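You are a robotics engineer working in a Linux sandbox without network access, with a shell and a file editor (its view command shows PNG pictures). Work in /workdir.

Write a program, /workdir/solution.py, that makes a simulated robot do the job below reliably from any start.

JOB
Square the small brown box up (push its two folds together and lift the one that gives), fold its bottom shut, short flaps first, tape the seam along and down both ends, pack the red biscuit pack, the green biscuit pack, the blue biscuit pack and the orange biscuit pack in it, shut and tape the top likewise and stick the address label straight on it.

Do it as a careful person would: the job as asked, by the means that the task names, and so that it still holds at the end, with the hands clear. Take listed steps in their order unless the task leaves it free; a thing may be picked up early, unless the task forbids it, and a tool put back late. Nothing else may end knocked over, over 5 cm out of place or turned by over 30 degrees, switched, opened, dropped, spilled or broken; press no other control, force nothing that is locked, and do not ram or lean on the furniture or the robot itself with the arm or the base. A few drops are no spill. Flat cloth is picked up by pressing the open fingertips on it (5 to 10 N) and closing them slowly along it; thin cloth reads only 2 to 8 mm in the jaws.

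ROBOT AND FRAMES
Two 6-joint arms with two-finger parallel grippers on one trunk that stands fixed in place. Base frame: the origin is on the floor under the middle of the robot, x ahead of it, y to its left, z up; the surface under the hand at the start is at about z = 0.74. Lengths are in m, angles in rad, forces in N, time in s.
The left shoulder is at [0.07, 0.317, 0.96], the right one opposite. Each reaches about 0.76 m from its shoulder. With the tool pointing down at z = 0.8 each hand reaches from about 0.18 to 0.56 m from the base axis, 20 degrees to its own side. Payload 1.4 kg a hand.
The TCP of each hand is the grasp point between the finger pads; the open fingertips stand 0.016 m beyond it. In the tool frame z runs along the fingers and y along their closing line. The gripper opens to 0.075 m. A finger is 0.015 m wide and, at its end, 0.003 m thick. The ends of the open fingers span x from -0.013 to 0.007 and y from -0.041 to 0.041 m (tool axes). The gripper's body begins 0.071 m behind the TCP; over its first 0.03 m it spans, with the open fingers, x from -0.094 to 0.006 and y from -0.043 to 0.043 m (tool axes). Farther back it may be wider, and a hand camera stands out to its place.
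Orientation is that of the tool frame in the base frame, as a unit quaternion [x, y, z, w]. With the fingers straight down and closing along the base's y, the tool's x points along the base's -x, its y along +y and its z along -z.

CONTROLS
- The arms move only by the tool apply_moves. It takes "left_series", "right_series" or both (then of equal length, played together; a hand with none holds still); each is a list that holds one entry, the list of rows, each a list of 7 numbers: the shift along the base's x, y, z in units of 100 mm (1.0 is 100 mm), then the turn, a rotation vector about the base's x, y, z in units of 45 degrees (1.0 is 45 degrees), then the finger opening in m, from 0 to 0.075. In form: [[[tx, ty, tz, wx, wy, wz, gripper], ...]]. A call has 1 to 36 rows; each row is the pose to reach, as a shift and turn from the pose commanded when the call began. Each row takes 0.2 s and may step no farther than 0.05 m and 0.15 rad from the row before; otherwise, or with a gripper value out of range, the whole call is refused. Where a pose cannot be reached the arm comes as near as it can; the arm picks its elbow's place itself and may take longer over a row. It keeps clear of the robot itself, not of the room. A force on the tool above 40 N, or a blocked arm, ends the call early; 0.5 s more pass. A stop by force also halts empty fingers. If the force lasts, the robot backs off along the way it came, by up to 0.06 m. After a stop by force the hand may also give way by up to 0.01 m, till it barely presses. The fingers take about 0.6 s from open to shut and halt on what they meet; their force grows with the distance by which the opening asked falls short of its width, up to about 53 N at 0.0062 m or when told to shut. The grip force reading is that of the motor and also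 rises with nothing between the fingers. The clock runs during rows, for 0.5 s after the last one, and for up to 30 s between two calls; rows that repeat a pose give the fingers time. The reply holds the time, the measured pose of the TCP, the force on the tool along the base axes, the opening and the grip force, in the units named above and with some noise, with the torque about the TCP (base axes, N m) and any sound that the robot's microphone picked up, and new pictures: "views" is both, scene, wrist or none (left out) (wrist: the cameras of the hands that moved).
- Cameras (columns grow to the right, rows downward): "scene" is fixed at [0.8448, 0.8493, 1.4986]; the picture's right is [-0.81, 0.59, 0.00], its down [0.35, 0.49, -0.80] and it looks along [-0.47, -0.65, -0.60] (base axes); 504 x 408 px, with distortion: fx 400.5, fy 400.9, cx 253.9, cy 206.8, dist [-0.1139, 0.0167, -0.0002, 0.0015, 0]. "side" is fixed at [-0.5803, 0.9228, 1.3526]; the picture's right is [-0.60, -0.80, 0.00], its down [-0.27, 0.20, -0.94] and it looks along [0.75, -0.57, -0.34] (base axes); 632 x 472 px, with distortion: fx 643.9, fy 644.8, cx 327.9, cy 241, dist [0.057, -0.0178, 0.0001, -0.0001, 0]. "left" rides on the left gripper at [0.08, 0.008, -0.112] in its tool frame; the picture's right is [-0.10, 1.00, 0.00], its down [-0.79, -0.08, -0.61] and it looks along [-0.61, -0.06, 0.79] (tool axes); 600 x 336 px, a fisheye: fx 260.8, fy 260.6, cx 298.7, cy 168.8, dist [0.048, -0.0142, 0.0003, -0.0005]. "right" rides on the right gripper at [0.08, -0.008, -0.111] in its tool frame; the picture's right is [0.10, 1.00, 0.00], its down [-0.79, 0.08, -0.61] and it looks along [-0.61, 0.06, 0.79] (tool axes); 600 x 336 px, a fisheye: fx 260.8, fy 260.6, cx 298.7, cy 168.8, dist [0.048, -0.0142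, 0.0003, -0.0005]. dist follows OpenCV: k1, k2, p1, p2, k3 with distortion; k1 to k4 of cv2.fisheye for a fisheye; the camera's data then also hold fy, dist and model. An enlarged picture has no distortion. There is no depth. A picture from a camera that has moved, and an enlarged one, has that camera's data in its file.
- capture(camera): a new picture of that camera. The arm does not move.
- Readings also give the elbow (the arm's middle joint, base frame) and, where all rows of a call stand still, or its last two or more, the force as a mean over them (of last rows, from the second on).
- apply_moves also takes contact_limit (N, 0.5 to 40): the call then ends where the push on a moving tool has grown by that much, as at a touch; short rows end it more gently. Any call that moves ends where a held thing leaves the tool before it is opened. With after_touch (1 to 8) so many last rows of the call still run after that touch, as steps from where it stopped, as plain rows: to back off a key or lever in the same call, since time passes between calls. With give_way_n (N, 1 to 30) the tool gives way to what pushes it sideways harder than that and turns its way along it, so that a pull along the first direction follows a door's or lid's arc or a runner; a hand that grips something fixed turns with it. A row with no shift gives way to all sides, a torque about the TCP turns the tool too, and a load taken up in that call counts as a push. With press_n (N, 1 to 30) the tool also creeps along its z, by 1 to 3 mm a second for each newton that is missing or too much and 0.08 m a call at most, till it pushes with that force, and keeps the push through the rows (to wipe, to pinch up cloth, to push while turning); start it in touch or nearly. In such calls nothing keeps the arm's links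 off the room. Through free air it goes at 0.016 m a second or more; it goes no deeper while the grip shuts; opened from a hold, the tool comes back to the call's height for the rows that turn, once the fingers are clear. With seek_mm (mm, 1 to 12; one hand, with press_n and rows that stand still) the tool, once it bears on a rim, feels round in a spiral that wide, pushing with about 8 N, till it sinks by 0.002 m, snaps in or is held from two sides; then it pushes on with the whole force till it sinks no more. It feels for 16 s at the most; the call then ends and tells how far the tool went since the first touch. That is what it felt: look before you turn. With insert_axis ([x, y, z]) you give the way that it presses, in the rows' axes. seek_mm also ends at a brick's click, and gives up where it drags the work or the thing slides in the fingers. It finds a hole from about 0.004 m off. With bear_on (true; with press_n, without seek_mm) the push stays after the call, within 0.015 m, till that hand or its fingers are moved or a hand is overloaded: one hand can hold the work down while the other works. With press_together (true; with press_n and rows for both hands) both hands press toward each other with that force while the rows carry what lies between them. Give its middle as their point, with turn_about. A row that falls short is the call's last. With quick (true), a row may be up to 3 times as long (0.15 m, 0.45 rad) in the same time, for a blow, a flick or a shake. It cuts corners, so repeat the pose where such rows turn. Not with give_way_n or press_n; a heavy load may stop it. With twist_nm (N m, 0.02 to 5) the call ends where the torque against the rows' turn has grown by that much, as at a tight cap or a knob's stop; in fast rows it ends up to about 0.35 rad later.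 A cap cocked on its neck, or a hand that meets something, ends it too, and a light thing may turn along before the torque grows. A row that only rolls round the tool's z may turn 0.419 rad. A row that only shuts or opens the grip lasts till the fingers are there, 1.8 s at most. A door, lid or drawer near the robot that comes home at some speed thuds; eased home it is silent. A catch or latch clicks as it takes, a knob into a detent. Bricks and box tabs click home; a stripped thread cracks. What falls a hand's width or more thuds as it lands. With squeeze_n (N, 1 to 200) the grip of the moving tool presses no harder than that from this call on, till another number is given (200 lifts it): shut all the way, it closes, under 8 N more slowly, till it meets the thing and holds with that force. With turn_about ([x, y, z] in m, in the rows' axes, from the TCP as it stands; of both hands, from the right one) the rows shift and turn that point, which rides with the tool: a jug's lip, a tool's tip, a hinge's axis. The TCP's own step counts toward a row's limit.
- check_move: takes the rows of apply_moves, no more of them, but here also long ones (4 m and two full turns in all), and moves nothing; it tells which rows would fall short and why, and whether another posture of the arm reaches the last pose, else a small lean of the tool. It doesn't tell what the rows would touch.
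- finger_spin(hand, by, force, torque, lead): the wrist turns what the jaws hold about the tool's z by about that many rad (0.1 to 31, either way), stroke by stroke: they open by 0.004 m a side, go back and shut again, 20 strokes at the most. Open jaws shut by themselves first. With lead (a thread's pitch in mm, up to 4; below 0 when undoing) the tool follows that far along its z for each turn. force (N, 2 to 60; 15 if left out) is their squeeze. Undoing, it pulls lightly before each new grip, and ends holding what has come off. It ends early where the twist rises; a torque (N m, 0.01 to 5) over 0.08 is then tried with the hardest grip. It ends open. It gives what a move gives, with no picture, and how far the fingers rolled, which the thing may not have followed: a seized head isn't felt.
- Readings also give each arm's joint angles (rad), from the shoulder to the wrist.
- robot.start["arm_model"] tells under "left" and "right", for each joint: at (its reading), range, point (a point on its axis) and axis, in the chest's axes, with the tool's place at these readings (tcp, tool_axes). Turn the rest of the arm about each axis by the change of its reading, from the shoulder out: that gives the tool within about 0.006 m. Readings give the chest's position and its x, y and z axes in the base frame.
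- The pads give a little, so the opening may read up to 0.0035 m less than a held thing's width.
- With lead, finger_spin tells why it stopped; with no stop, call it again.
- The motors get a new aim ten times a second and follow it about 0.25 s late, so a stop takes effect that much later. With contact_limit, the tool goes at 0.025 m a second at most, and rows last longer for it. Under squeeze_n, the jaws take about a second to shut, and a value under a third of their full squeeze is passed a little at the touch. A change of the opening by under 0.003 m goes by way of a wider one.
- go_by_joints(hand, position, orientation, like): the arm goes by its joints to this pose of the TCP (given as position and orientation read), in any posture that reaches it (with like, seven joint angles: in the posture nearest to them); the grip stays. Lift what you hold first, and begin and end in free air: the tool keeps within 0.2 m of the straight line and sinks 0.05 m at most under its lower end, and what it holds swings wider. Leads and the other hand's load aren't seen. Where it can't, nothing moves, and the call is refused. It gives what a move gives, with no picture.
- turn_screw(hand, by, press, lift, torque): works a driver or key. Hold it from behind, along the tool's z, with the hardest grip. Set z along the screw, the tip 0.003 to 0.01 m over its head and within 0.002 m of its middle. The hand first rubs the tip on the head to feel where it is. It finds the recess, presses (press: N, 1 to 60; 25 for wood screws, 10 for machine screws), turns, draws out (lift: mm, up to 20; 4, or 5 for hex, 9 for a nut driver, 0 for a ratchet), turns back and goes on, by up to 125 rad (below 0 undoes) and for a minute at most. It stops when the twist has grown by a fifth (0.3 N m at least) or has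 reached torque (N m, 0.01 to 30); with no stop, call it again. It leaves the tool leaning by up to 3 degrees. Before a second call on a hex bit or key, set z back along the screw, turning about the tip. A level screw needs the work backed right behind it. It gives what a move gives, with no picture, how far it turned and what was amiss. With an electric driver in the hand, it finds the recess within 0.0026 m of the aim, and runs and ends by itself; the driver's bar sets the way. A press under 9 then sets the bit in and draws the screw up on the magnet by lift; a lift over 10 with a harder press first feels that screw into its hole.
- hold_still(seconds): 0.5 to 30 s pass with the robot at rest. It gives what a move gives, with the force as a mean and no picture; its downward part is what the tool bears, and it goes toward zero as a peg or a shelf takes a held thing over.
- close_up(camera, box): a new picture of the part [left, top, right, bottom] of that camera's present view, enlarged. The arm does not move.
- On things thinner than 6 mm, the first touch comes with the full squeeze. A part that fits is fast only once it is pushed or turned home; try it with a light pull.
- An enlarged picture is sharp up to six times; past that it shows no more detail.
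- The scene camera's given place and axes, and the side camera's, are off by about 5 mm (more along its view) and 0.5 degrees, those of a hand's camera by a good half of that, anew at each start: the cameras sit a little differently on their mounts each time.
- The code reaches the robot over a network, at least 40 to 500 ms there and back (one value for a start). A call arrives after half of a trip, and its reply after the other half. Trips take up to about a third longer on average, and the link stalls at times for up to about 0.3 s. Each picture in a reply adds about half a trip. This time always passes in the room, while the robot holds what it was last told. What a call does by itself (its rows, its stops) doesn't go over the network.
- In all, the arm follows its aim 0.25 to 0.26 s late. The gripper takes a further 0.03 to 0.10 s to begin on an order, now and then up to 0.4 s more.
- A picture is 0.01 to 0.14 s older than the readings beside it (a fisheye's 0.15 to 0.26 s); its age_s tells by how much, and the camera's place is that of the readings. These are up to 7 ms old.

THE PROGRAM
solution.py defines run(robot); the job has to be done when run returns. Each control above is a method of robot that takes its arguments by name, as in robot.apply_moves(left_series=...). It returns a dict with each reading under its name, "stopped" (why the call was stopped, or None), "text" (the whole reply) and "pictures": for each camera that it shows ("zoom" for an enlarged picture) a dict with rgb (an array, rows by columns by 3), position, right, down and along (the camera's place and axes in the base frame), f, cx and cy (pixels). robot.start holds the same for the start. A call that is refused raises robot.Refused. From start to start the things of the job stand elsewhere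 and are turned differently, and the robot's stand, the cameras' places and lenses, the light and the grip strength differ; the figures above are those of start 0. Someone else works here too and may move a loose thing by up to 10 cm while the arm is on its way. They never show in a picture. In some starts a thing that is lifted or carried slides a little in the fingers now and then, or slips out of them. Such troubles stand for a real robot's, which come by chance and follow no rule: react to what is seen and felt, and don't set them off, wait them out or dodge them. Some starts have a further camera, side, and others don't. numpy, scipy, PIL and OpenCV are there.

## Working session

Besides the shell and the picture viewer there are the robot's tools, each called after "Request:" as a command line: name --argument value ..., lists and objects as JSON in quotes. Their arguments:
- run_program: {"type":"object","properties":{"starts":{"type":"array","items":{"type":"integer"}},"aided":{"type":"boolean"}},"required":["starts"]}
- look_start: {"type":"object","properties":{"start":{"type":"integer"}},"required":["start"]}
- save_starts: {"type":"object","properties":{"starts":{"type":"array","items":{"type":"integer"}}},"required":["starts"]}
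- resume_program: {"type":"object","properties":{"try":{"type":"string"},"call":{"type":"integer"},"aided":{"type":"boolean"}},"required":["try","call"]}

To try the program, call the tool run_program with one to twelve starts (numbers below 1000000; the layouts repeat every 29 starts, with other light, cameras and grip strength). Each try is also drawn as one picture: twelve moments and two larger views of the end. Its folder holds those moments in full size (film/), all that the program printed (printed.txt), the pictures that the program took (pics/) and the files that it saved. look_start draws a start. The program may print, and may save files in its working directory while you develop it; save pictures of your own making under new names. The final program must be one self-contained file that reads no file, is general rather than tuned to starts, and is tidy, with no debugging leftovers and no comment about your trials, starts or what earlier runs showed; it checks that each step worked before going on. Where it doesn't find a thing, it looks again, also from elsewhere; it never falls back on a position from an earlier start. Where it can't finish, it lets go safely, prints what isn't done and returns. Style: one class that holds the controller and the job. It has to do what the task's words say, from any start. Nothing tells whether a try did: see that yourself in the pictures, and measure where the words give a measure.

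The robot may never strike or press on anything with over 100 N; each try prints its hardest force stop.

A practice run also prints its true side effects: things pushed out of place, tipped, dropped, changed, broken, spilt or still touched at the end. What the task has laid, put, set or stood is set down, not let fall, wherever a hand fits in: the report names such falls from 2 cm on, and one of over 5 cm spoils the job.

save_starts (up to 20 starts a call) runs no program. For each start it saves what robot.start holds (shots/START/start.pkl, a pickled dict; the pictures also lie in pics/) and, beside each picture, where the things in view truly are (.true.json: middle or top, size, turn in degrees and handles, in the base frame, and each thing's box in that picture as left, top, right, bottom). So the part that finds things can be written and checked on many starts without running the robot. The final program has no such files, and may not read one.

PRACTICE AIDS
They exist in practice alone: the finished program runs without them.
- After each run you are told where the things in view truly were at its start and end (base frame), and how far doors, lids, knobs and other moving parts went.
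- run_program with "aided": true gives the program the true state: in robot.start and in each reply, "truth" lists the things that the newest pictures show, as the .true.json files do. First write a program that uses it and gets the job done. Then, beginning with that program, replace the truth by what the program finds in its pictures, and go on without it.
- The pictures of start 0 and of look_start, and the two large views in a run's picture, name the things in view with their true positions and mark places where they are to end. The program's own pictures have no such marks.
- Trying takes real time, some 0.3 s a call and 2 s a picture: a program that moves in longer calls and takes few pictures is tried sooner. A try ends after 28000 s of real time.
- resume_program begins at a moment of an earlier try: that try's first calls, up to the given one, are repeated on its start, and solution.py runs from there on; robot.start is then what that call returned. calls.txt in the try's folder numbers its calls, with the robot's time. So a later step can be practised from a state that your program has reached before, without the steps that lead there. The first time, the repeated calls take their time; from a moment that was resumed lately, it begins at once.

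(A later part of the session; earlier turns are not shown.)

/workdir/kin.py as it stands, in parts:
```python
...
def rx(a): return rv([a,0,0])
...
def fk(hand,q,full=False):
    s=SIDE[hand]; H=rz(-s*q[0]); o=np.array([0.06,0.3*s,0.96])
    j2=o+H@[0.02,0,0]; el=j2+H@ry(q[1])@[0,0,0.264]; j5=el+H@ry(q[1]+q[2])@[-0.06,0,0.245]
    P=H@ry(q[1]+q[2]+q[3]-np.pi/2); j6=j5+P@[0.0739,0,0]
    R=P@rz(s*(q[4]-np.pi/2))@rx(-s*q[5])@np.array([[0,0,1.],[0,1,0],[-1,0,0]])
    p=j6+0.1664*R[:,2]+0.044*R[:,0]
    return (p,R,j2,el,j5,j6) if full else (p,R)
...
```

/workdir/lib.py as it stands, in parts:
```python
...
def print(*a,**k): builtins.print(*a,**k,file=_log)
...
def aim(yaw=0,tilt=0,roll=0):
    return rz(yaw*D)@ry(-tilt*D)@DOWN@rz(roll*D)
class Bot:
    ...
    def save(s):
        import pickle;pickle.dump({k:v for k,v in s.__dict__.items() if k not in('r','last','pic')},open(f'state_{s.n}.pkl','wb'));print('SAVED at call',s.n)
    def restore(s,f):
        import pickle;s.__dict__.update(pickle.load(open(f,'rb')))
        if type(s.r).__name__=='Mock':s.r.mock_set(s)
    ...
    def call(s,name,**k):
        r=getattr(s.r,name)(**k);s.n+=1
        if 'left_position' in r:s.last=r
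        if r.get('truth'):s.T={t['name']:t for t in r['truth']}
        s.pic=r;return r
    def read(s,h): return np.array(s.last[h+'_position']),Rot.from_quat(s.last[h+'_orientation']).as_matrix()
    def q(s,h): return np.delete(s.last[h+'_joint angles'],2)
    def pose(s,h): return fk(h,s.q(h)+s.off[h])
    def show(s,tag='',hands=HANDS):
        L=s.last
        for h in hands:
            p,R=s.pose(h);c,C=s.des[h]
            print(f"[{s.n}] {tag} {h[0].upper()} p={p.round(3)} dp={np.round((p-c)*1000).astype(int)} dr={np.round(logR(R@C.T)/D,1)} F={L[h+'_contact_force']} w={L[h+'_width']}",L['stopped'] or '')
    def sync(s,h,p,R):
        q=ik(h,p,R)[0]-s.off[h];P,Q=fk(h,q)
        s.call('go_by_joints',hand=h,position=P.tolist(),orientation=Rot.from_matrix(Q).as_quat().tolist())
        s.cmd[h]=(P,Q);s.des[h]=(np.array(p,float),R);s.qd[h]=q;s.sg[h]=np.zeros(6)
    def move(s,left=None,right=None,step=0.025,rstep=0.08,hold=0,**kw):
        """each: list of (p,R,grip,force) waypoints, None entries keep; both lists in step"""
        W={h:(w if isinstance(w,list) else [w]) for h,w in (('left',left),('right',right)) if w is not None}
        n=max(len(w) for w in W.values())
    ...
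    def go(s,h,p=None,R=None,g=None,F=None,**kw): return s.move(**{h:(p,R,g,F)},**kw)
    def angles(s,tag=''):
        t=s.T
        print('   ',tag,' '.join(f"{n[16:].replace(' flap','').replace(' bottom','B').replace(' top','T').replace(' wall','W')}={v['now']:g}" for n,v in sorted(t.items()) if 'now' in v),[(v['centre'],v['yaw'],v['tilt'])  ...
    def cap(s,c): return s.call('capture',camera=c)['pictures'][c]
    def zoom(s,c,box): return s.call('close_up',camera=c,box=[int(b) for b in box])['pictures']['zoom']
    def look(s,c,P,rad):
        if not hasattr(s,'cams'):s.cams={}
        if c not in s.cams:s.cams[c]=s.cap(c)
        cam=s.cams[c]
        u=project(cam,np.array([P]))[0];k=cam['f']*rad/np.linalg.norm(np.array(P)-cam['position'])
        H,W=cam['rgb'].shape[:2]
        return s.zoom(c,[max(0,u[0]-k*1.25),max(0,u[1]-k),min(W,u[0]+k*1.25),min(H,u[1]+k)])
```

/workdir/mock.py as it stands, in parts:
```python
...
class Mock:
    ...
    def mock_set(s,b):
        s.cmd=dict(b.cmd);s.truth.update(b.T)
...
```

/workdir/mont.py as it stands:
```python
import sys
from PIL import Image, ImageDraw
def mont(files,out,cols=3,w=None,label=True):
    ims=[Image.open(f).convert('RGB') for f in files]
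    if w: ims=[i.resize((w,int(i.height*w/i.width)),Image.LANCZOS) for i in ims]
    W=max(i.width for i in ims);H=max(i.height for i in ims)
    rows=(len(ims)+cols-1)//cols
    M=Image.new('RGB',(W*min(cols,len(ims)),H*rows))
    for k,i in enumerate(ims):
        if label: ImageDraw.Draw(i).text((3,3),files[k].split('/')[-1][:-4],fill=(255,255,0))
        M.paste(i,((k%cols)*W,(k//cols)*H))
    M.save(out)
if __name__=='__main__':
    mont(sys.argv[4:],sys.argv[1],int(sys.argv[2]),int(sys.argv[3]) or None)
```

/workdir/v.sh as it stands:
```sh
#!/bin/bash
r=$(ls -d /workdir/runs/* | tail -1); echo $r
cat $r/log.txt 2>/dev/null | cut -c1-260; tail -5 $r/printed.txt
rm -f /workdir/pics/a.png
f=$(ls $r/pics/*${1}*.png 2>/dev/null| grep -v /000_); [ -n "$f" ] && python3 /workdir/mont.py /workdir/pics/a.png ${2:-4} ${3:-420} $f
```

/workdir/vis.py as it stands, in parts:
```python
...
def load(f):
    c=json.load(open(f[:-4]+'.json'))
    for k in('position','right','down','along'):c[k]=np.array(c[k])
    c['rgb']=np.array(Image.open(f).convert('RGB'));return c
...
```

```bash
cd /workdir && ./v.sh zoom 3 500
```

```text
/workdir/runs/015_start1
tilts -22 10 [(12, (2.0, 0.753)), (16, (2.0, 0.753)), (20, (2.0, 0.753)), (24, (2.0, 0.754)), (28, (2.0, 0.754))] [0.9, 25.0, 1.1] [2.7, -24.5, -2.4]
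tilts -22 15 [(12, (2.0, 0.751)), (16, (2.0, 0.752)), (20, (2.0, 0.752)), (24, (2.0, 0.752)), (28, (2.0, 0.752))] [0.1, 24.9, 1.4] [-0.1, -25.7, -2.8]
tilts -15 15 [(12, (2.0, 0.752)), (16, (2.0, 0.753)), (20, (2.0, 0.753)), (24, (2.0, 0.753)), (28, (2.0, 0.753))] [-3.7, 26.1, 1.7] [-0.9, -24.3, -2.7]
tilts -15 8 [(12, (2.0, 0.752)), (16, (2.0, 0.752)), (20, (2.0, 0.753)), (24, (2.0, 0.753)), (28, (2.0, 0.753))] [-3.5, 25.1, 3.2] [-0.5, -25.5, -3.7]
tilts -8 15 [(12, (2.0, 0.752)), (16, (2.0, 0.753)), (20, (2.0, 0.753)), (24, (2.0, 0.753)), (28, (2.0, 0.753))] [0.0, 25.5, 3.3] [0.6, -24.3, -2.9]
  TEXT ['stopped in row 5 (left hand): the force on the tool passed its limit at 40 N (the readings are from after the stop); the commanded pose is now the measured one']
tilts -8 8 [(12, (2.0, 0.752)), (16, (2.0, 0.752)), (20, (2.0, 0.753)), (24, (11.6, 0.761))] [-4.0, 21.6, 7.0] [2.3, -21.4, -1.3]
tilts -15 22 [(12, (2.0, 0.753)), (16, (2.0, 0.754)), (20, (2.0, 0.754)), (24, (2.0, 0.754)), (28, (2.0, 0.754))] [-4.5, 26.2, 2.6] [0.6, -26.0, -2.4]
tilts -30 8 [(12, (2.0, 0.753)), (16, (2.0, 0.754)), (20, (2.0, 0.754)), (24, (2.0, 0.754)), (28, (2.0, 0.754))] [1.8, 24.6, 4.8] [2.1, -26.0, -1.2]
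tilts -30 15 [(12, (2.0, 0.754)), (16, (10.0, 0.761))] [4.6, 14.1, 4.5] [0.6, -15.7, -3.6]
```

```bash
cd /workdir
cat > solution.py <<'E'
import sys,os
sys.path.insert(0,'/workdir')
from lib import *
def run(robot):
    b=Bot(robot,1);b.restore('/workdir/runs/011_start1/state_9.pkl')
    def wall():
        b.cap('scene');return b.T['small brown box left wall']['now'],b.T['small brown box left wall']['centre'][2]
    for tl,F,last in ((-30,16,0),(-36,16,0),(-42,16,0),(-25,16,0),(-30,21,0),(-36,21,0),(-25,21,0),(-32,22,1)):
        tr=22
        b.move(left=(b.pose('left')[0]+[0,0.01,0.03],None,None,[0,0,0]),right=(b.pose('right')[0]+[0,-0.01,0.03],None,None,[0,0,0]))
        b.cap('scene');c=b.T['small brown box left wall']['centre'];y0=c[1]+0.075;x=c[0]
        RL=rx(tl*D)@aim(0,0);RR=rx(tr*D)@aim(0,0)
        yl=y0+0.016-0.016*np.sin(tl*D);yr=y0-0.37-0.03-0.016*np.sin(tr*D)
        b.move(left=[([x,yl,0.78],RL),([x,yl,0.747],RL)],right=[([x,yr,0.78],RR),([x,yr,0.747],RR)],step=0.012)
        zl=b.pose('left')[0][2];zr=b.pose('right')[0][2]
        yl=0.19;b.move(left=([x,yl,zl],RL,None,[0,0,0]),right=([x,yl-0.41,zr+0.003],RR),step=0.006)
        yr=yl-0.385
        b.move(left=([x,yl,zl],RL,None,[0,0,-5]),right=([x,yr,zr],RR,None,[0,1,-1]),step=0.006)
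        b.move(left=(None,None,None,[0,-F+1,-6]),right=(None,None,None,[0,F,-1]),hold=1)
        b.go('right',b.des['right'][0]+[0,0,0.025],step=0.006);out=[(tr,wall())]
        tip=b.des['right'][0]+0.012*RR[:,2]
        for tr in (17,12,7,2,-3):
            if out[-1][1][0]>4:break
            RR=rx(tr*D)@aim(0,0);ok=b.go('right',tip-0.012*RR[:,2],RR,rstep=0.03);out.append((tr,wall()))
            if not ok:break
        print('tilt',tl,F,out,b.last['left_contact_force'],b.last['right_contact_force'])
        if last:break
        b.move(left=(None,None,None,[0,-8,-6]),right=(None,None,None,[0,8,0]))
        b.go('right',b.des['right'][0]-[0,0,0.025],step=0.006)
        b.move(left=(None,None,None,[0,0,0]),right=(None,None,None,[0,0,0]))
    b.save()
    yp=b.pose('right')[0][1]+0.15;RR=rx(15*D)@aim(0,0)
    for a,F in ((14,14),(22,8),(35,5),(50,4),(70,3),(90,2)):
        p=np.array([x,yp-0.15*np.cos(a*D),zr+0.15*np.sin(a*D)])
        b.move(left=(None,None,None,[0,-max(F-2,0),-6]),right=(p,RR,None,[0,F,0]),step=0.007);b.show(str(a));b.look('scene',[x,0.02,0.8],0.2);b.angles()
    b.save()
    b.go('right',b.des['right'][0]+[0,-0.1,0.0],F=[0,0,0],step=0.01);b.look('scene',[x,0.02,0.8],0.2);b.angles('released')
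E
python3 mock.py 1
```

```text
  !! margin left -0.176 [-59.  20.  81.  97.  79. -62.] | before: tilt -30 16 [(22, (2.0, 0.748)), (17, (2
  !! margin left -0.145 [-57.  17.  86.  93.  76. -59.] | before: tilt -30 16 [(22, (2.0, 0.748)), (17, (2
  !! margin right -0.004 [41. 71. 14. 81. 79. 46.] | before: [187] 90 L p=[0.411 0.194 0.712] dp=[-13
mock ok, time 172
```

Request:
resume_program --try "011_start1" --call 9 --aided true

```text
start 1: the program ran to its end; ended at 220 s after 180 calls; force stops 0; side effects: order carton left is still touched; picture: runs/016_start1/film.png
truly, at the start (base frame, m): small brown box middle [0.444, 0.055, 0.742], turned -90.0 degrees; red biscuit pack middle [0.437, 0.325, 0.767], turned 93.0 degrees; small brown box inside top [0.402, 0.055, 0.818], turned -90.0 degrees; green biscuit pack middle [0.532, 0.337, 0.767], turned 96.0 degrees; blue biscuit pack middle [0.418, 0.467, 0.767], turned 99.0 degrees; orange biscuit pack middle [0.513, 0.48, 0.767], turned 102.0 degrees; address label middle [0.5, -0.485, 0.823], turned -90.0 degrees; small brown box back bottom flap middle [0.358, -0.095, 0.751], turned to 0.0 degrees (shut 90.0, open 0.0); small brown box right bottom flap middle [0.362, -0.13, 0.744], turned to -0.0 degrees (shut 90.0, open 0.0); small brown box front bottom flap middle [0.358, 0.055, 0.742], turned to 0.0 degrees (shut 90.0, open 0.0); small brown box left bottom flap middle [0.362, 0.09, 0.748], turned to 0.0 degrees (shut 90.0, open 0.0); small brown box back wall middle [0.445, -0.095, 0.751], turned to 178.0 degrees (shut 90.0, open 0.0); small brown box left wall middle [0.444, 0.09, 0.748], turned to 2.0 degrees (shut 90.0, open 0.0); small brown box back top flap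 middle [0.531, -0.095, 0.751], turned to 0.0 degrees (shut 90.0, open 0.0); small brown box front top flap middle [0.531, 0.055, 0.742], turned to 0.0 degrees (shut 90.0, open 0.0); small brown box left top flap middle [0.527, 0.09, 0.748], turned to 0.0 degrees (shut 90.0, open 0.0)
truly, at the end (base frame, m): small brown box middle [0.423, 0.13, 0.742], turned -89.0 degrees; red biscuit pack middle [0.432, 0.316, 0.767], turned 93.0 degrees; small brown box inside top [0.38, 0.129, 0.818], turned -89.0 degrees; green biscuit pack middle [0.532, 0.337, 0.767], turned 96.0 degrees; blue biscuit pack middle [0.418, 0.467, 0.767], turned 99.0 degrees; orange biscuit pack middle [0.513, 0.48, 0.767], turned 102.0 degrees; address label middle [0.5, -0.485, 0.823], turned -90.0 degrees; small brown box left wall middle [0.422, 0.165, 0.748], turned to 2.0 degrees (shut 90.0, open 0.0); small brown box left bottom flap middle [0.34, 0.164, 0.748], turned to 0.0 degrees (shut 90.0, open 0.0); small brown box left top flap middle [0.504, 0.166, 0.748], turned to 0.0 degrees (shut 90.0, open 0.0); small brown box front bottom flap middle [0.336, 0.128, 0.742], turned to 0.1 degrees (shut 90.0, open 0.0); small brown box front top flap middle [0.509, 0.131, 0.742], turned to 0.0 degrees (shut 90.0, open 0.0); small brown box back wall middle [0.425, -0.02, 0.751], turned to 178.0 degrees (shut 90.0, open 0.0); small brown box back top flap middle [0.511, -0.018, 0.751], turned to 0.0 degrees (shut 90.0, open 0.0); small brown box back bottom flap middle [0.339, -0.021, 0.751], turned to 0.0 degrees (shut 90.0, open 0.0); small brown box right bottom flap middle [0.343, -0.056, 0.744], turned to 0.1 degrees (shut 90.0, open 0.0)
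truly, parts that move: small brown box back bottom flap turns from 90 (shut) to 0 (open) degrees: 0 at the start, 0 to 0 on the way, 0 at the end; small brown box right bottom flap turns from 90 (shut) to 0 (open) degrees: -0 at the start, -0 to 0.1 on the way, 0.1 at the end; small brown box front bottom flap turns from 90 (shut) to 0 (open) degrees: 0 at the start, 0 to 0.1 on the way, 0.1 at the end; small brown box left bottom flap turns from 90 (shut) to 0 (open) degrees: 0 at the start, 0 to 0 on the way, 0 at the end; small brown box back wall turns from 90 (shut) to 0 (open) degrees: 178 at the start, 178 to 178 on the way, 178 at the end; small brown box left wall turns from 90 (shut) to 0 (open) degrees: 2 at the start, 2 to 2 on the way, 2 at the end; small brown box back top flap turns from 90 (shut) to 0 (open) degrees: 0 at the start, 0 to 0 on the way, 0 at the end; small brown box front top flap turns from 90 (shut) to 0 (open) degrees: 0 at the start, 0 to 0 on the way, 0 at the end
```

```bash
cd /workdir && ./v.sh zoom 4 420
```

```text
/workdir/runs/016_start1
tilt -30 16 [(22, (2.0, 0.754)), (17, (2.0, 0.755)), (12, (2.0, 0.755)), (7, (2.0, 0.755)), (2, (2.0, 0.756)), (-3, (2.0, 0.756))] [4.0, 15.6, 4.7] [-8.1, -19.4, 2.7]
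tilt -36 16 [(22, (2.0, 0.754)), (17, (2.0, 0.754)), (12, (2.0, 0.754)), (7, (2.0, 0.755)), (2, (2.0, 0.756)), (-3, (2.0, 0.755))] [1.0, 14.4, 3.4] [-6.8, -19.4, 3.0]
tilt -42 16 [(22, (2.0, 0.748)), (17, (2.0, 0.748)), (12, (2.0, 0.748)), (7, (2.0, 0.748)), (2, (2.0, 0.748)), (-3, (2.0, 0.748))] [1.0, 0.5, 1.5] [-8.6, -3.3, 0.7]
tilt -25 16 [(22, (2.0, 0.748)), (17, (2.0, 0.748)), (12, (2.0, 0.748)), (7, (2.0, 0.748)), (2, (2.0, 0.748)), (-3, (2.0, 0.748))] [3.2, 0.7, 0.2] [-8.1, -4.4, 0.7]
tilt -30 21 [(22, (2.0, 0.748)), (17, (2.0, 0.748)), (12, (2.0, 0.748)), (7, (2.0, 0.748)), (2, (2.0, 0.748)), (-3, (2.0, 0.748))] [2.3, 1.2, -0.3] [-7.9, -4.5, 0.5]
tilt -36 21 [(22, (2.0, 0.748)), (17, (2.0, 0.748)), (12, (2.0, 0.748)), (7, (2.0, 0.748)), (2, (2.0, 0.748)), (-3, (2.0, 0.748))] [2.2, 1.0, 0.4] [-8.9, -3.2, 0.8]
tilt -25 21 [(22, (2.0, 0.748)), (17, (2.0, 0.748)), (12, (2.0, 0.748)), (7, (2.0, 0.748)), (2, (2.0, 0.748)), (-3, (2.0, 0.748))] [0.6, 0.0, -0.4] [-7.5, -2.4, 0.8]
tilt -32 22 [(22, (2.0, 0.748)), (17, (2.0, 0.748)), (12, (2.0, 0.748)), (7, (2.0, 0.748)), (2, (2.0, 0.748)), (-3, (2.0, 0.748))] [0.5, 0.1, -0.2] [-7.6, -4.3, 1.2]
SAVED at call 174
[175] 14 L p=[0.413 0.145 0.781] dp=[ -8 -45   7] dr=[-8.3  0.9 -1.4] F=[0.6, -1.2, -0.5] w=0.0 
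[175] 14 R p=[ 0.429 -0.007  0.814] dp=[ 8 69 29] dr=[14.6 -3.1  2.5] F=[-8.3, -5.2, 0.5] w=0.0 
     backT=0 backW=178 frontB=0.1 frontT=0 leftB=0 leftT=0 leftW=2 rightT=-0 rightW=2 [([0.423, 0.13, 0.742], -89.0, 0)]
[178] 22 L p=[0.417 0.166 0.771] dp=[ -4 -24  -2] dr=[-3.4 -0.1 -0.5] F=[3.4, -0.3, -0.7] w=0.0 
[178] 22 R p=[ 0.419 -0.025  0.818] dp=[-2 45 12] dr=[ 9.  -0.1  1. ] F=[-0.7, 0.1, -3.2] w=0.0 
     backB=0 backT=0 backW=178 frontB=0.1 frontT=0 leftB=0 leftT=0 leftW=2 rightW=2 [([0.423, 0.13, 0.742], -89.0, 0)]
[180] 35 L p=[0.419 0.178 0.767] dp=[ -2 -12  -7] dr=[-0.8 -0.6 -0.3] F=[-0.2, -1.3, -0.5] w=0.0 
[180] 35 R p=[ 0.421 -0.03   0.838] dp=[ 0 24  3] dr=[ 4.7 -0.4  0.3] F=[-1.0, -1.3, -3.6] w=0.0 
     backB=0 backT=0 backW=178 frontB=0.1 frontT=0 leftB=0 leftT=0 leftW=2 rightW=2 [([0.423, 0.13, 0.742], -89.0, 0)]
[182] 50 L p=[0.419 0.181 0.766] dp=[-2 -9 -8] dr=[-0.2 -0.6 -0.3] F=[0.0, -1.5, 0.6] w=0.0 
[182] 50 R p=[ 0.421 -0.008  0.872] dp=[ 0 19  8] dr=[ 4.  -0.8  0.3] F=[-8.3, -6.3, -1.2] w=0.0 
     backB=0 backT=0 backW=178 frontB=0.1 frontT=0 leftB=0 leftT=0 leftW=2 rightW=2 [([0.423, 0.13, 0.742], -89.0, 0)]
[184] 70 L p=[0.419 0.183 0.765] dp=[-2 -7 -8] dr=[ 0.1 -0.4 -0.1] F=[2.6, -0.7, -0.7] w=0.0 
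[184] 70 R p=[0.422 0.032 0.896] dp=[ 1 14  6] dr=[ 3.  -0.7  0.2] F=[-10.1, -7.4, -2.1] w=0.0 
     backB=0 backT=0 backW=178 frontB=0.1 frontT=0 leftB=0 leftT=0 leftW=2 rightW=2 [([0.423, 0.13, 0.742], -89.0, 0)]
  !! margin right -0.011 [42. 69. 14. 82. 79. 46.]
[186] 90 L p=[0.418 0.184 0.765] dp=[-3 -6 -9] dr=[ 0.3 -0.4 -0.1] F=[-1.0, -0.9, 0.9] w=0.0 
[186] 90 R p=[0.429 0.084 0.888] dp=[  8  15 -11] dr=[ 2.8 -2.  -0.1] F=[-8.6, -7.0, -2.5] w=0.0 
     backB=0 backT=0 backW=178 frontB=0.1 frontT=0 leftB=0 leftT=0 leftW=2 rightW=2 [([0.423, 0.13, 0.742], -89.0, 0)]
SAVED at call 187
    released backT=0 backW=178 frontB=0.1 frontT=0 leftB=0 leftT=0 leftW=2 rightT=-0 rightW=2 [([0.423, 0.13, 0.742], -89.0, 0)]
```

View /workdir/pics/a.png

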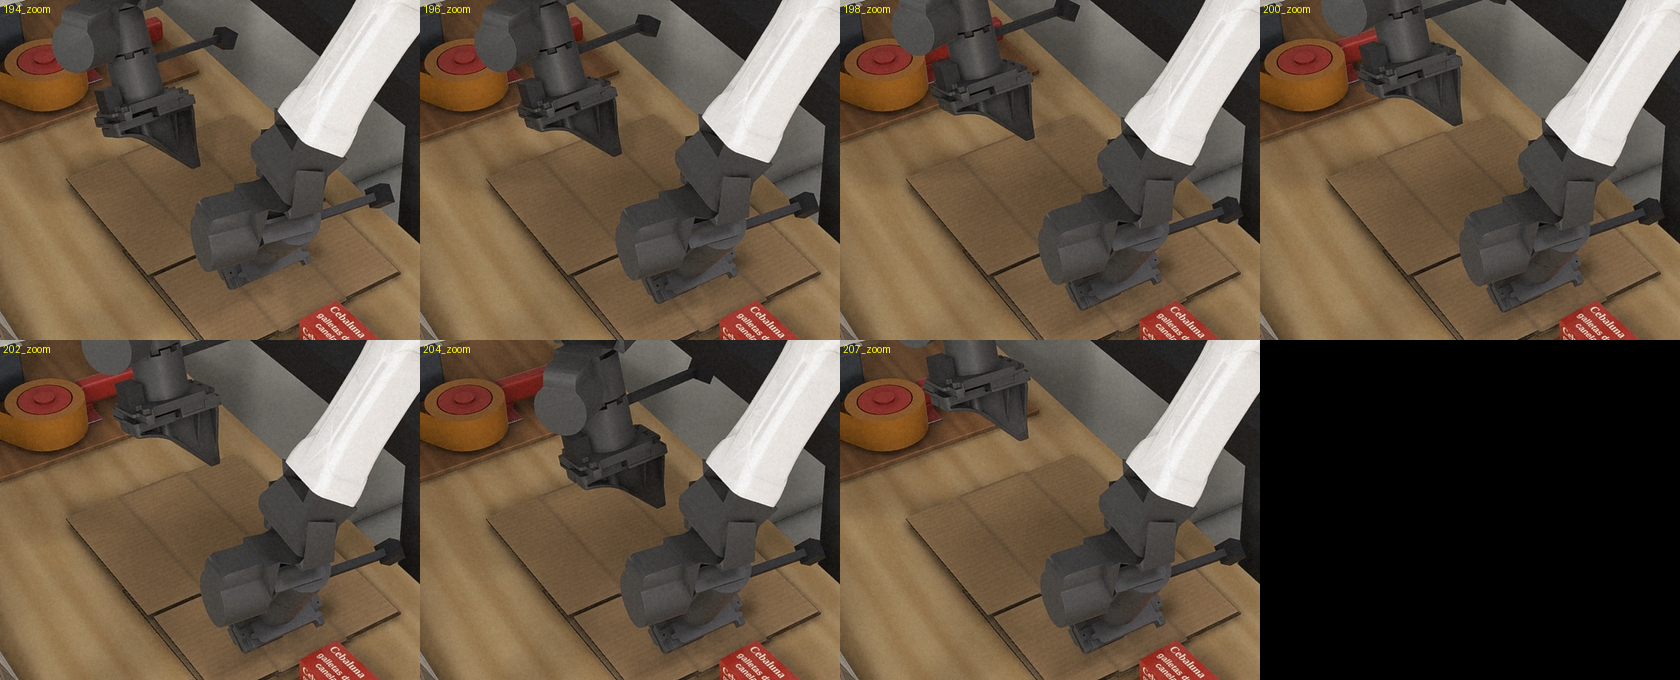

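```bash
cd /workdir && tail -8 runs/015_start1/calls.txt && tail -9 runs/015_start1/joints.jsonl | cut -c1-120 && python3 - <<'E'
s=open('/workdir/lib.py').read()
# keep a state for every call
s=s.replace("""        s.pic=r;return r
""","""        s.pic=r
        if name in('capture','close_up','hold_still'):s.keep()
        return r
    def keep(s):
        import pickle
        with open('states.pkl','ab') as f:pickle.dump({k:v for k,v in s.__dict__.items() if k not in('r','last','pic','cams')},f)
    def resume(s,run,n):
        import pickle
        with open(f'/workdir/runs/{run}/states.pkl','rb') as f:
            while True:
                d=pickle.load(f)
                if d.get('n')==n:break
        s.__dict__.update(d)
        if type(s.r).__name__=='Mock':s.r.mock_set(s)
""")
s=s.replace("s.qd[h]=q;s.sg[h]=np.zeros(6)\n    def move","s.qd[h]=q;s.sg[h]=np.zeros(6);s.keep()\n    def move")
s=s.replace("""s.sg[h]=np.zeros(6)
                return False
            i=j
        return True""","""s.sg[h]=np.zeros(6)
                s.keep();return False
            i=j
        s.keep();return True""")
open('/workdir/lib.py','w').write(s)
E
```

```text
165 186.6 s apply_moves
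166 188.3 s apply_moves
167 188.4 s capture
168 189.7 s apply_moves
169 189.8 s capture
170 191.1 s apply_moves
171 192.7 s apply_moves
172 194.2 s apply_moves
{"h": "right", "t": 186.6, "qc": [0.26167982962218594, 0.7165308067929295, 1.8110691746977419, 0.4035355349953047, 1.154
{"h": "right", "t": 188.3, "qc": [0.26167982721577765, 0.6170827314180003, 1.7972786812838881, 0.5259788925685063, 1.154
{"h": "left", "t": 189.7, "qc": [0.14301663179190083, 0.7509592102453123, 1.8915082286954035, 0.3927616449774378, 0.8616
{"h": "right", "t": 189.7, "qc": [0.2785798308081681, 0.6113467989077774, 1.791835889051835, 0.5130360395366877, 1.08696
{"h": "left", "t": 191.1, "qc": [0.113441623018318, 0.7522183885655737, 1.8939380373343964, 0.40343873536951946, 0.96096
{"h": "right", "t": 191.1, "qc": [0.24477982362338735, 0.6145208473930692, 1.7985602612908107, 0.5454203789889023, 1.211
{"h": "right", "t": 192.7, "qc": [0.24477982522765948, 0.7141846561521235, 1.85277162076811, 0.4229770270318727, 1.21185
{"h": "left", "t": 194.2, "qc": [0.07964161299136588, 0.7292922261942422, 1.886005558440575, 0.43669266687304953, 1.0228
{"h": "right", "t": 194.2, "qc": [0.2109798164386061, 0.717790171671414, 1.8597467678718196, 0.45536136654272696, 1.3367
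```

```bash
cd /workdir && cat > solution.py <<'E'
import sys,os
sys.path.insert(0,'/workdir')
from lib import *
def run(robot):
    b=Bot(robot,1);b.restore('/workdir/runs/011_start1/state_9.pkl');b.n=169
    J=[json.loads(l) for l in open('/workdir/runs/015_start1/joints.jsonl')]
    for h,F in (('left',[0,-15,-6]),('right',[0,16,0])):
        j=[j for j in J if j['h']==h and j['t']<190][-1]
        b.cmd[h]=fk(h,j['qc']);b.qd[h]=np.array(j['qd']);b.sg[h]=np.array(j['sg']);b.des[h]=fk(h,b.qd[h]+b.off[h]);b.force[h]=np.array(F,float)
    if type(robot).__name__=='Mock':robot.mock_set(b)
    b.cap('scene');b.angles();b.show();b.cap('left');b.zoom('left',[250,100,350,180]);b.cap('right');b.zoom('right',[250,100,350,180])
    x=b.des['right'][0][0];zr=0.75
    yp=b.des['right'][0][1]+0.152
    for a,F in ((14,12),(22,8),(35,5),(50,4),(70,3),(90,2)):
        RR=rx((15+a/4)*D)@aim(0,0)
        p=np.array([x,yp-0.15*np.cos(a*D),zr+0.15*np.sin(a*D)-a/90*0.015])
        b.move(left=(None,None,None,[0,-max(F-2,0),-6]),right=(p,RR,None,[0,F,0]),step=0.007);b.show(str(a));b.look('scene',[x,0.02,0.8],0.2);b.angles()
    b.go('right',b.des['right'][0]+[0,-0.05,0.0],F=[0,0,0],step=0.01);b.look('scene',[x,0.02,0.8],0.2);b.angles('released')
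    b.go('right',b.des['right'][0]+[0,-0.1,0.03],F=[0,0,0],step=0.01);b.look('scene',[x,0.02,0.8],0.2);b.angles('released')
E
python3 mock.py 1
```

```text
mock ok, time 14
```

Request:
resume_program --try "015_start1" --call 169 --aided true

```text
start 1: the program ran to its end; ended at 208 s after 22 calls; force stops 1, the hardest at 40 N; side effects: none; picture: runs/017_start1/film.png
truly, at the start (base frame, m): small brown box middle [0.444, 0.055, 0.742], turned -90.0 degrees; red biscuit pack middle [0.437, 0.325, 0.767], turned 93.0 degrees; small brown box inside top [0.402, 0.055, 0.818], turned -90.0 degrees; green biscuit pack middle [0.532, 0.337, 0.767], turned 96.0 degrees; blue biscuit pack middle [0.418, 0.467, 0.767], turned 99.0 degrees; orange biscuit pack middle [0.513, 0.48, 0.767], turned 102.0 degrees; address label middle [0.5, -0.485, 0.823], turned -90.0 degrees; small brown box back bottom flap middle [0.358, -0.095, 0.751], turned to 0.0 degrees (shut 90.0, open 0.0); small brown box right bottom flap middle [0.362, -0.13, 0.744], turned to -0.0 degrees (shut 90.0, open 0.0); small brown box front bottom flap middle [0.358, 0.055, 0.742], turned to 0.0 degrees (shut 90.0, open 0.0); small brown box left bottom flap middle [0.362, 0.09, 0.748], turned to 0.0 degrees (shut 90.0, open 0.0); small brown box back wall middle [0.445, -0.095, 0.751], turned to 178.0 degrees (shut 90.0, open 0.0); small brown box left wall middle [0.444, 0.09, 0.748], turned to 2.0 degrees (shut 90.0, open 0.0); small brown box back top flap middle [0.531, -0.095, 0.751], turned to 0.0 degrees (shut 90.0, open 0.0); small brown box front top flap middle [0.531, 0.055, 0.742], turned to 0.0 degrees (shut 90.0, open 0.0); small brown box left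 top flap middle [0.527, 0.09, 0.748], turned to 0.0 degrees (shut 90.0, open 0.0)
truly, at the end (base frame, m): small brown box middle [0.393, 0.065, 0.742], turned -91.0 degrees; red biscuit pack middle [0.437, 0.325, 0.767], turned 93.0 degrees; small brown box inside top [0.351, 0.066, 0.818], turned -91.0 degrees; green biscuit pack middle [0.532, 0.337, 0.767], turned 96.0 degrees; blue biscuit pack middle [0.418, 0.467, 0.767], turned 99.0 degrees; orange biscuit pack middle [0.513, 0.48, 0.767], turned 102.0 degrees; address label middle [0.5, -0.485, 0.823], turned -90.0 degrees; small brown box left wall middle [0.394, 0.121, 0.796], turned to 42.9 degrees (shut 90.0, open 0.0); small brown box left top flap middle [0.477, 0.119, 0.796], turned to 0.9 degrees (shut 90.0, open 0.0); small brown box left bottom flap middle [0.312, 0.123, 0.796], turned to 0.0 degrees (shut 90.0, open 0.0); small brown box right wall middle [0.39, -0.101, 0.793], turned to 42.9 degrees (shut 90.0, open 0.0); small brown box front top flap middle [0.479, 0.063, 0.742], turned to 0.4 degrees (shut 90.0, open 0.0); small brown box front bottom flap middle [0.307, 0.067, 0.742], turned to 0.0 degrees (shut 90.0, open 0.0); small brown box back wall middle [0.391, -0.045, 0.848], turned to 137.1 degrees (shut 90.0, open 0.0); small brown box right top flap middle [0.472, -0.103, 0.793], turned to 0.1 degrees (shut 90.0, open 0.0); small brown box back top flap middle [0.477, -0.047, 0.848], turned to 0.0 degrees (shut 90.0, open 0.0)
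truly, parts that move: small brown box back bottom flap turns from 90 (shut) to 0 (open) degrees: 0 at the start, 0 to 0 on the way, 0 at the end; small brown box right bottom flap turns from 90 (shut) to 0 (open) degrees: -0 at the start, -0 to -0 on the way, -0 at the end; small brown box front bottom flap turns from 90 (shut) to 0 (open) degrees: 0 at the start, 0 to 0 on the way, 0 at the end; small brown box left bottom flap turns from 90 (shut) to 0 (open) degrees: 0 at the start, 0 to 0 on the way, 0 at the end; small brown box back wall turns from 90 (shut) to 0 (open) degrees: 178 at the start, 75.1 to 178 on the way, 137.1 at the end; small brown box left wall turns from 90 (shut) to 0 (open) degrees: 2 at the start, 2 to 104.9 on the way, 42.9 at the end; small brown box back top flap turns from 90 (shut) to 0 (open) degrees: 0 at the start, 0 to 0 on the way, 0 at the end; small brown box front top flap turns from 90 (shut) to 0 (open) degrees: 0 at the start, 0 to 0.4 on the way, 0.4 at the end
```

```bash
cd /workdir && ./v.sh zoom 4 420
```

```text
/workdir/runs/017_start1
     backT=0 backW=169.9 leftB=0 leftT=-0 leftW=10.1 rightB=-0 rightT=0.1 rightW=10.1 [([0.394, 0.069, 0.743], -91.0, 1)]
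[170]  L p=[0.397 0.185 0.756] dp=[-1 -5  2] dr=[-0.9 -0.3  0.1] F=[3.3, 15.8, 4.5] w=0.0 
[170]  R p=[ 0.403 -0.194  0.78 ] dp=[ 5 -4  4] dr=[-1.6 -0.6 -0.8] F=[0.3, -16.5, -2.7] w=0.0 
[175] 14 L p=[0.397 0.187 0.756] dp=[-1 -3  1] dr=[-0.7 -0.3  0.2] F=[3.0, 9.7, 3.9] w=0.0 
[175] 14 R p=[ 0.403 -0.195  0.786] dp=[  5 -11   2] dr=[-3.7 -0.7 -0.4] F=[6.1, -11.6, -2.2] w=0.0 
     backT=0 backW=167.4 leftB=0 leftT=-0 leftW=12.6 rightB=-0 rightT=0.1 rightW=12.6 [([0.394, 0.068, 0.743], -91.0, 1)]
[178] 22 L p=[0.397 0.188 0.756] dp=[-1 -2  1] dr=[-0.6 -0.4  0.2] F=[2.6, 7.3, 5.0] w=0.0 
[178] 22 R p=[ 0.403 -0.191  0.805] dp=[  5 -14   3] dr=[-3.8 -0.7 -0.6] F=[-1.2, -10.3, -2.8] w=0.0 
     backT=0 backW=159.6 leftB=0 leftT=-0 leftW=20.4 rightB=-0 rightT=0.1 rightW=20.4 [([0.394, 0.068, 0.743], -91.0, 1)]
[180] 35 L p=[0.397 0.188 0.755] dp=[-1 -2  1] dr=[-0.4 -0.4  0.2] F=[5.2, 5.3, 5.7] w=0.0 
[180] 35 R p=[ 0.404 -0.177  0.836] dp=[  6 -17   6] dr=[-3.8 -0.9 -1.1] F=[-0.5, -10.3, 0.4] w=0.0 
     backT=0 backW=146.5 frontT=0.4 leftB=0 leftT=-0 leftW=33.5 rightB=-0 rightT=0.1 rightW=33.5 [([0.394, 0.068, 0.743], -91.0, 1)]
[182] 50 L p=[0.398 0.189 0.755] dp=[ 0 -1  1] dr=[-0.4 -0.4  0.3] F=[3.5, 2.9, 5.3] w=0.0 
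[182] 50 R p=[ 0.406 -0.143  0.875] dp=[ 8 -8 18] dr=[-1.2 -1.7 -1.4] F=[0.9, -7.9, 4.2] w=0.0 
     backT=0 backW=125.2 frontT=0.4 leftB=0 leftT=-0 leftW=54.8 rightB=-0 rightT=0.1 rightW=54.8 [([0.394, 0.068, 0.743], -91.0, 1)]
[184] 70 L p=[0.397 0.189 0.755] dp=[-1 -1  0] dr=[-0.3 -0.4  0.2] F=[1.0, 3.6, 5.5] w=0.0 
[184] 70 R p=[ 0.409 -0.078  0.903] dp=[11 11 24] dr=[ 3.3 -3.1 -0.1] F=[-3.9, -4.1, -0.2] w=0.0 
     backT=0 backW=96.8 frontT=0.4 leftB=0 leftT=-0 leftW=83.2 rightB=-0 rightT=0.1 rightW=83.2 [([0.394, 0.068, 0.744], -91.0, 1)]
[186] 90 L p=[0.397 0.19  0.755] dp=[-1  0  0] dr=[-0.1 -0.3  0.5] F=[2.3, 2.8, 3.2] w=0.0 
[186] 90 R p=[ 0.405 -0.035  0.901] dp=[ 7  3 16] dr=[ 1.9 -1.3 -0.6] F=[-6.9, -5.7, 2.8] w=0.0 
     backT=0 backW=75.1 frontT=0.4 leftB=0 leftT=0.9 leftW=104.9 rightB=-0 rightT=0.1 rightW=104.9 [([0.393, 0.057, 0.745], -92.0, 2)]
    released backB=0 backT=0 backW=94.2 leftB=0 leftT=0.9 leftW=85.8 rightB=-0 rightT=0.1 rightW=85.8 [([0.393, 0.057, 0.742], -92.0, 0)]
    released backT=0 backW=137.1 frontB=0 frontT=0.4 leftB=0 leftT=0.9 leftW=42.9 rightT=0.1 rightW=42.9 [([0.393, 0.065, 0.742], -91.0, 0)]
```

View /workdir/pics/a.png

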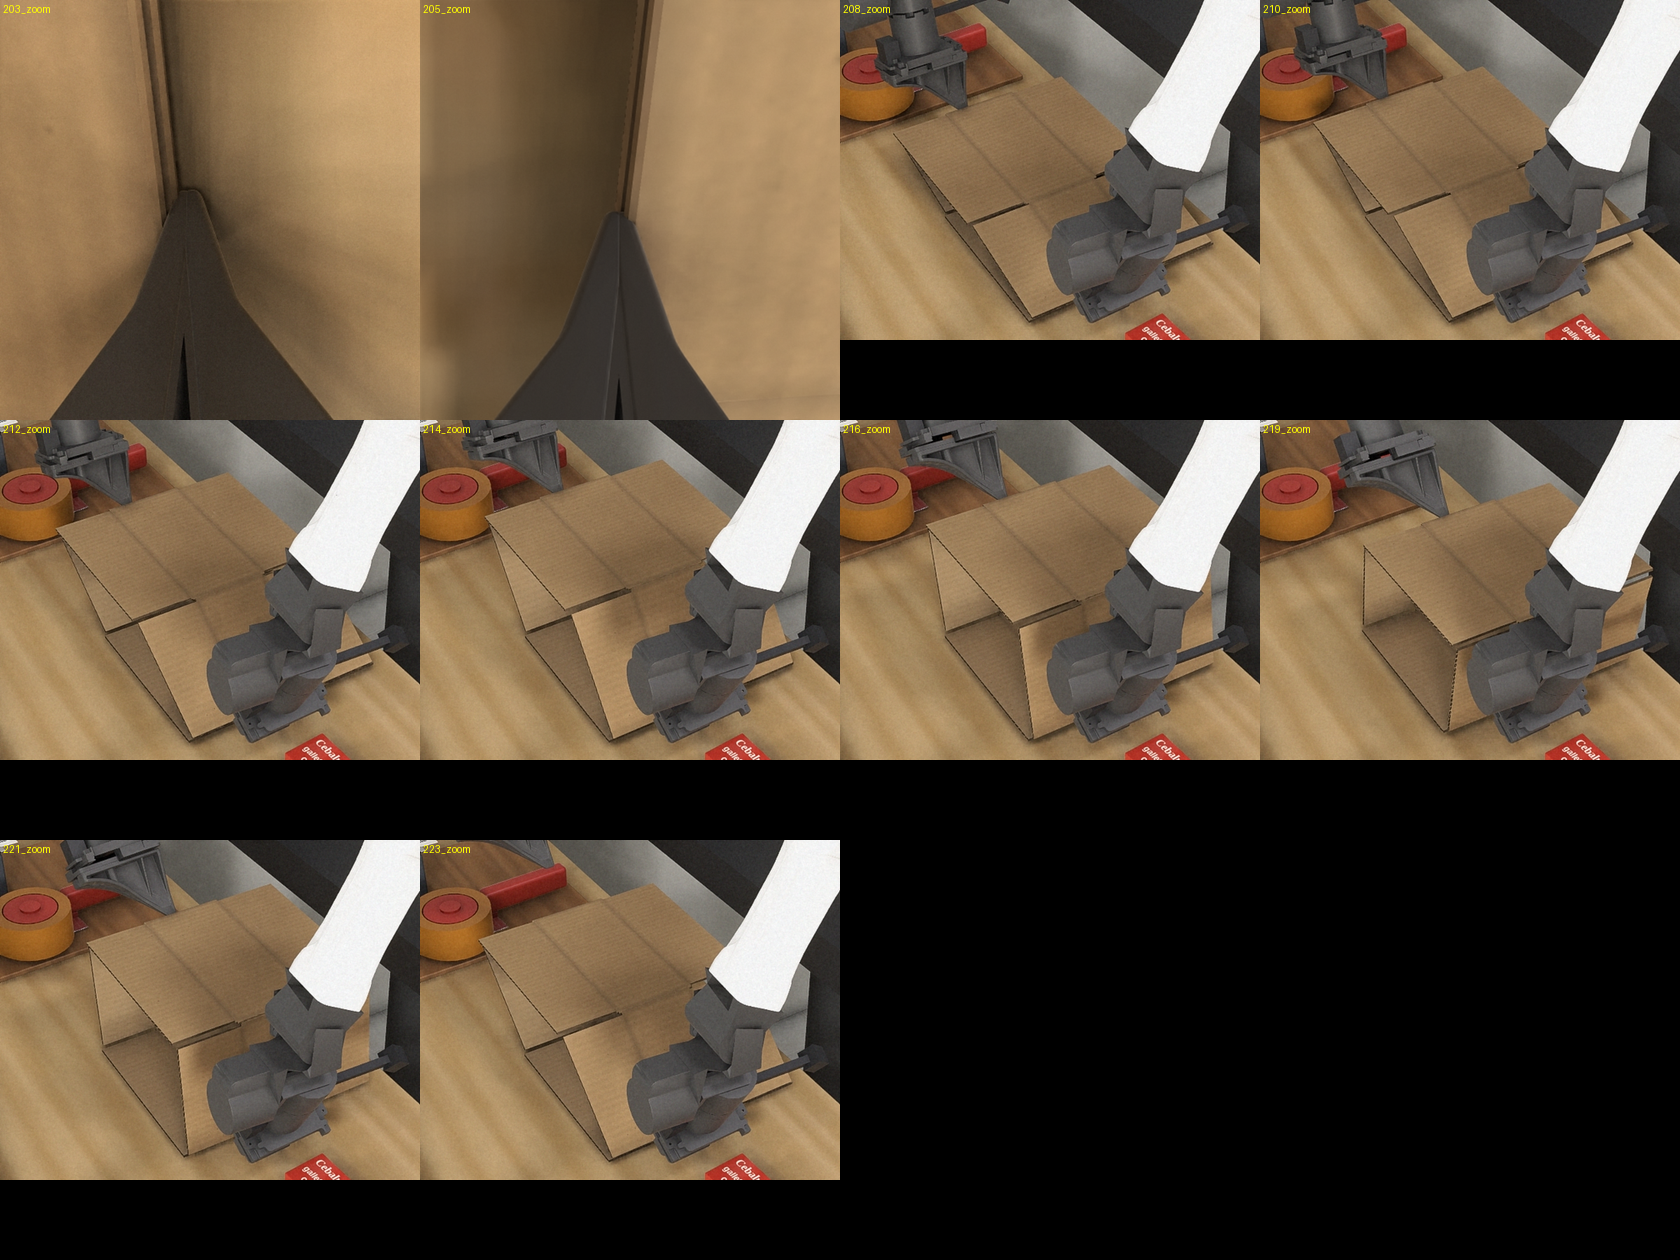

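```bash
cd /workdir && ls runs/002_start0/pics runs/003_start8/pics runs/004_start8/pics | grep png | tr '\n' ' '; cat runs/004_start8/solution.py | head -60; python3 mont.py pics/a.png 6 300 $(ls runs/003_start8/pics/*.png runs/004_start8/pics/*.png | grep -v /000_ | head -42)
```

```text
000_left.png 000_right.png 000_scene.png 000_side.png 001_zoom.png 002_zoom.png 003_zoom.png 004_zoom.png 005_zoom.png 006_zoom.png 007_zoom.png 008_zoom.png 009_zoom.png 010_zoom.png 000_left.png 000_right.png 000_scene.png 000_side.png 001_right.png 002_zoom.png 003_right.png 004_right.png 006_zoom.png 007_right.png 008_zoom.png 000_left.png 000_right.png 000_scene.png 000_side.png 001_zoom.png 002_zoom.png 003_right.png 004_right.png 005_right.png 007_right.png 007_scene.png 008_zoom.png 009_right.png 009_scene.png 010_left.png 011_zoom.png import sys,os
sys.path.insert(0,'/workdir')
from lib import *
def run(robot):
    b=Bot(robot)
    # start 8: handle centre (0.384,-0.297,0.777), yaw ~ +1
    b.look('scene',[0.6,-0.27,0.78],0.08)
    b.look('side',[0.6,-0.27,0.78],0.08)
    b.go('right',[0.42,-0.297,0.86],aim(0,0),g=0.06,views='wrist');b.show('a',['right'])
    b.go('right',[0.42,-0.297,0.777],step=0.015,views='wrist');b.show('a',['right'])
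    b.go('right',g=0,hold=4,views='wrist');b.show('grip',['right'])
    b.go('right',[0.42,-0.297,0.90],step=0.015,views='both');b.show('up',['right'])
    b.look('side',[0.5,-0.27,0.9],0.15)
    b.go('right',[0.30,-0.15,0.92],aim(70,0),step=0.02,views='both');b.show('turn',['right'])
    b.move(left=[([0.2,0.4,1.05],aim(-30,0)),([0.31,0.17,0.98],aim(-60,0))],views='wrist');b.show('look')
    b.zoom('left',[200,0,400,200])
```

View /workdir/pics/a.png

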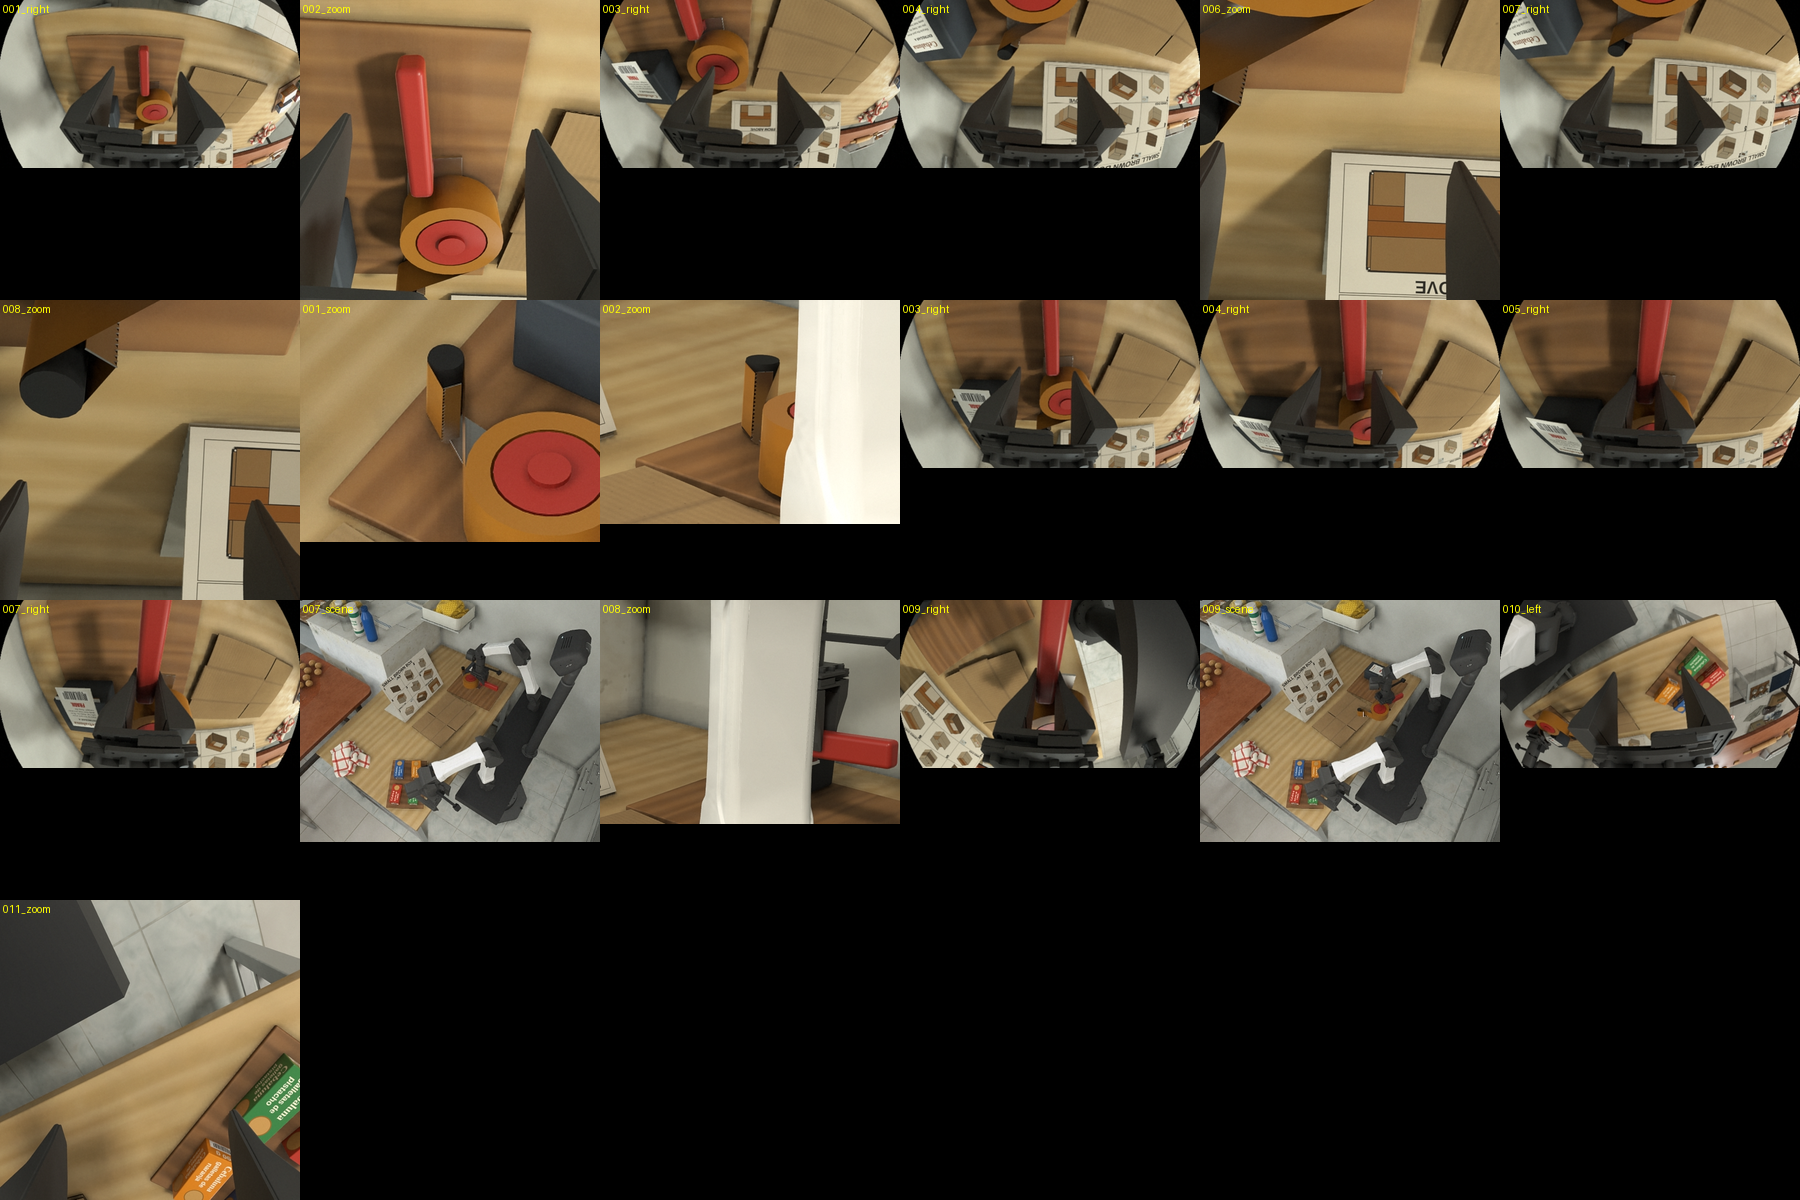

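```bash
cd /workdir && python3 mont.py pics/a.png 5 300 $(ls runs/002_start0/pics/*zoom.png) && python3 -c "
from PIL import Image
print([Image.open(f'runs/002_start0/pics/{i:03d}_zoom.png').size for i in range(1,11)])"
```

```text
[(632, 472), (632, 472), (504, 408), (600, 600), (504, 408), (632, 472), (632, 472), (632, 472), (632, 472), (632, 472)]
```

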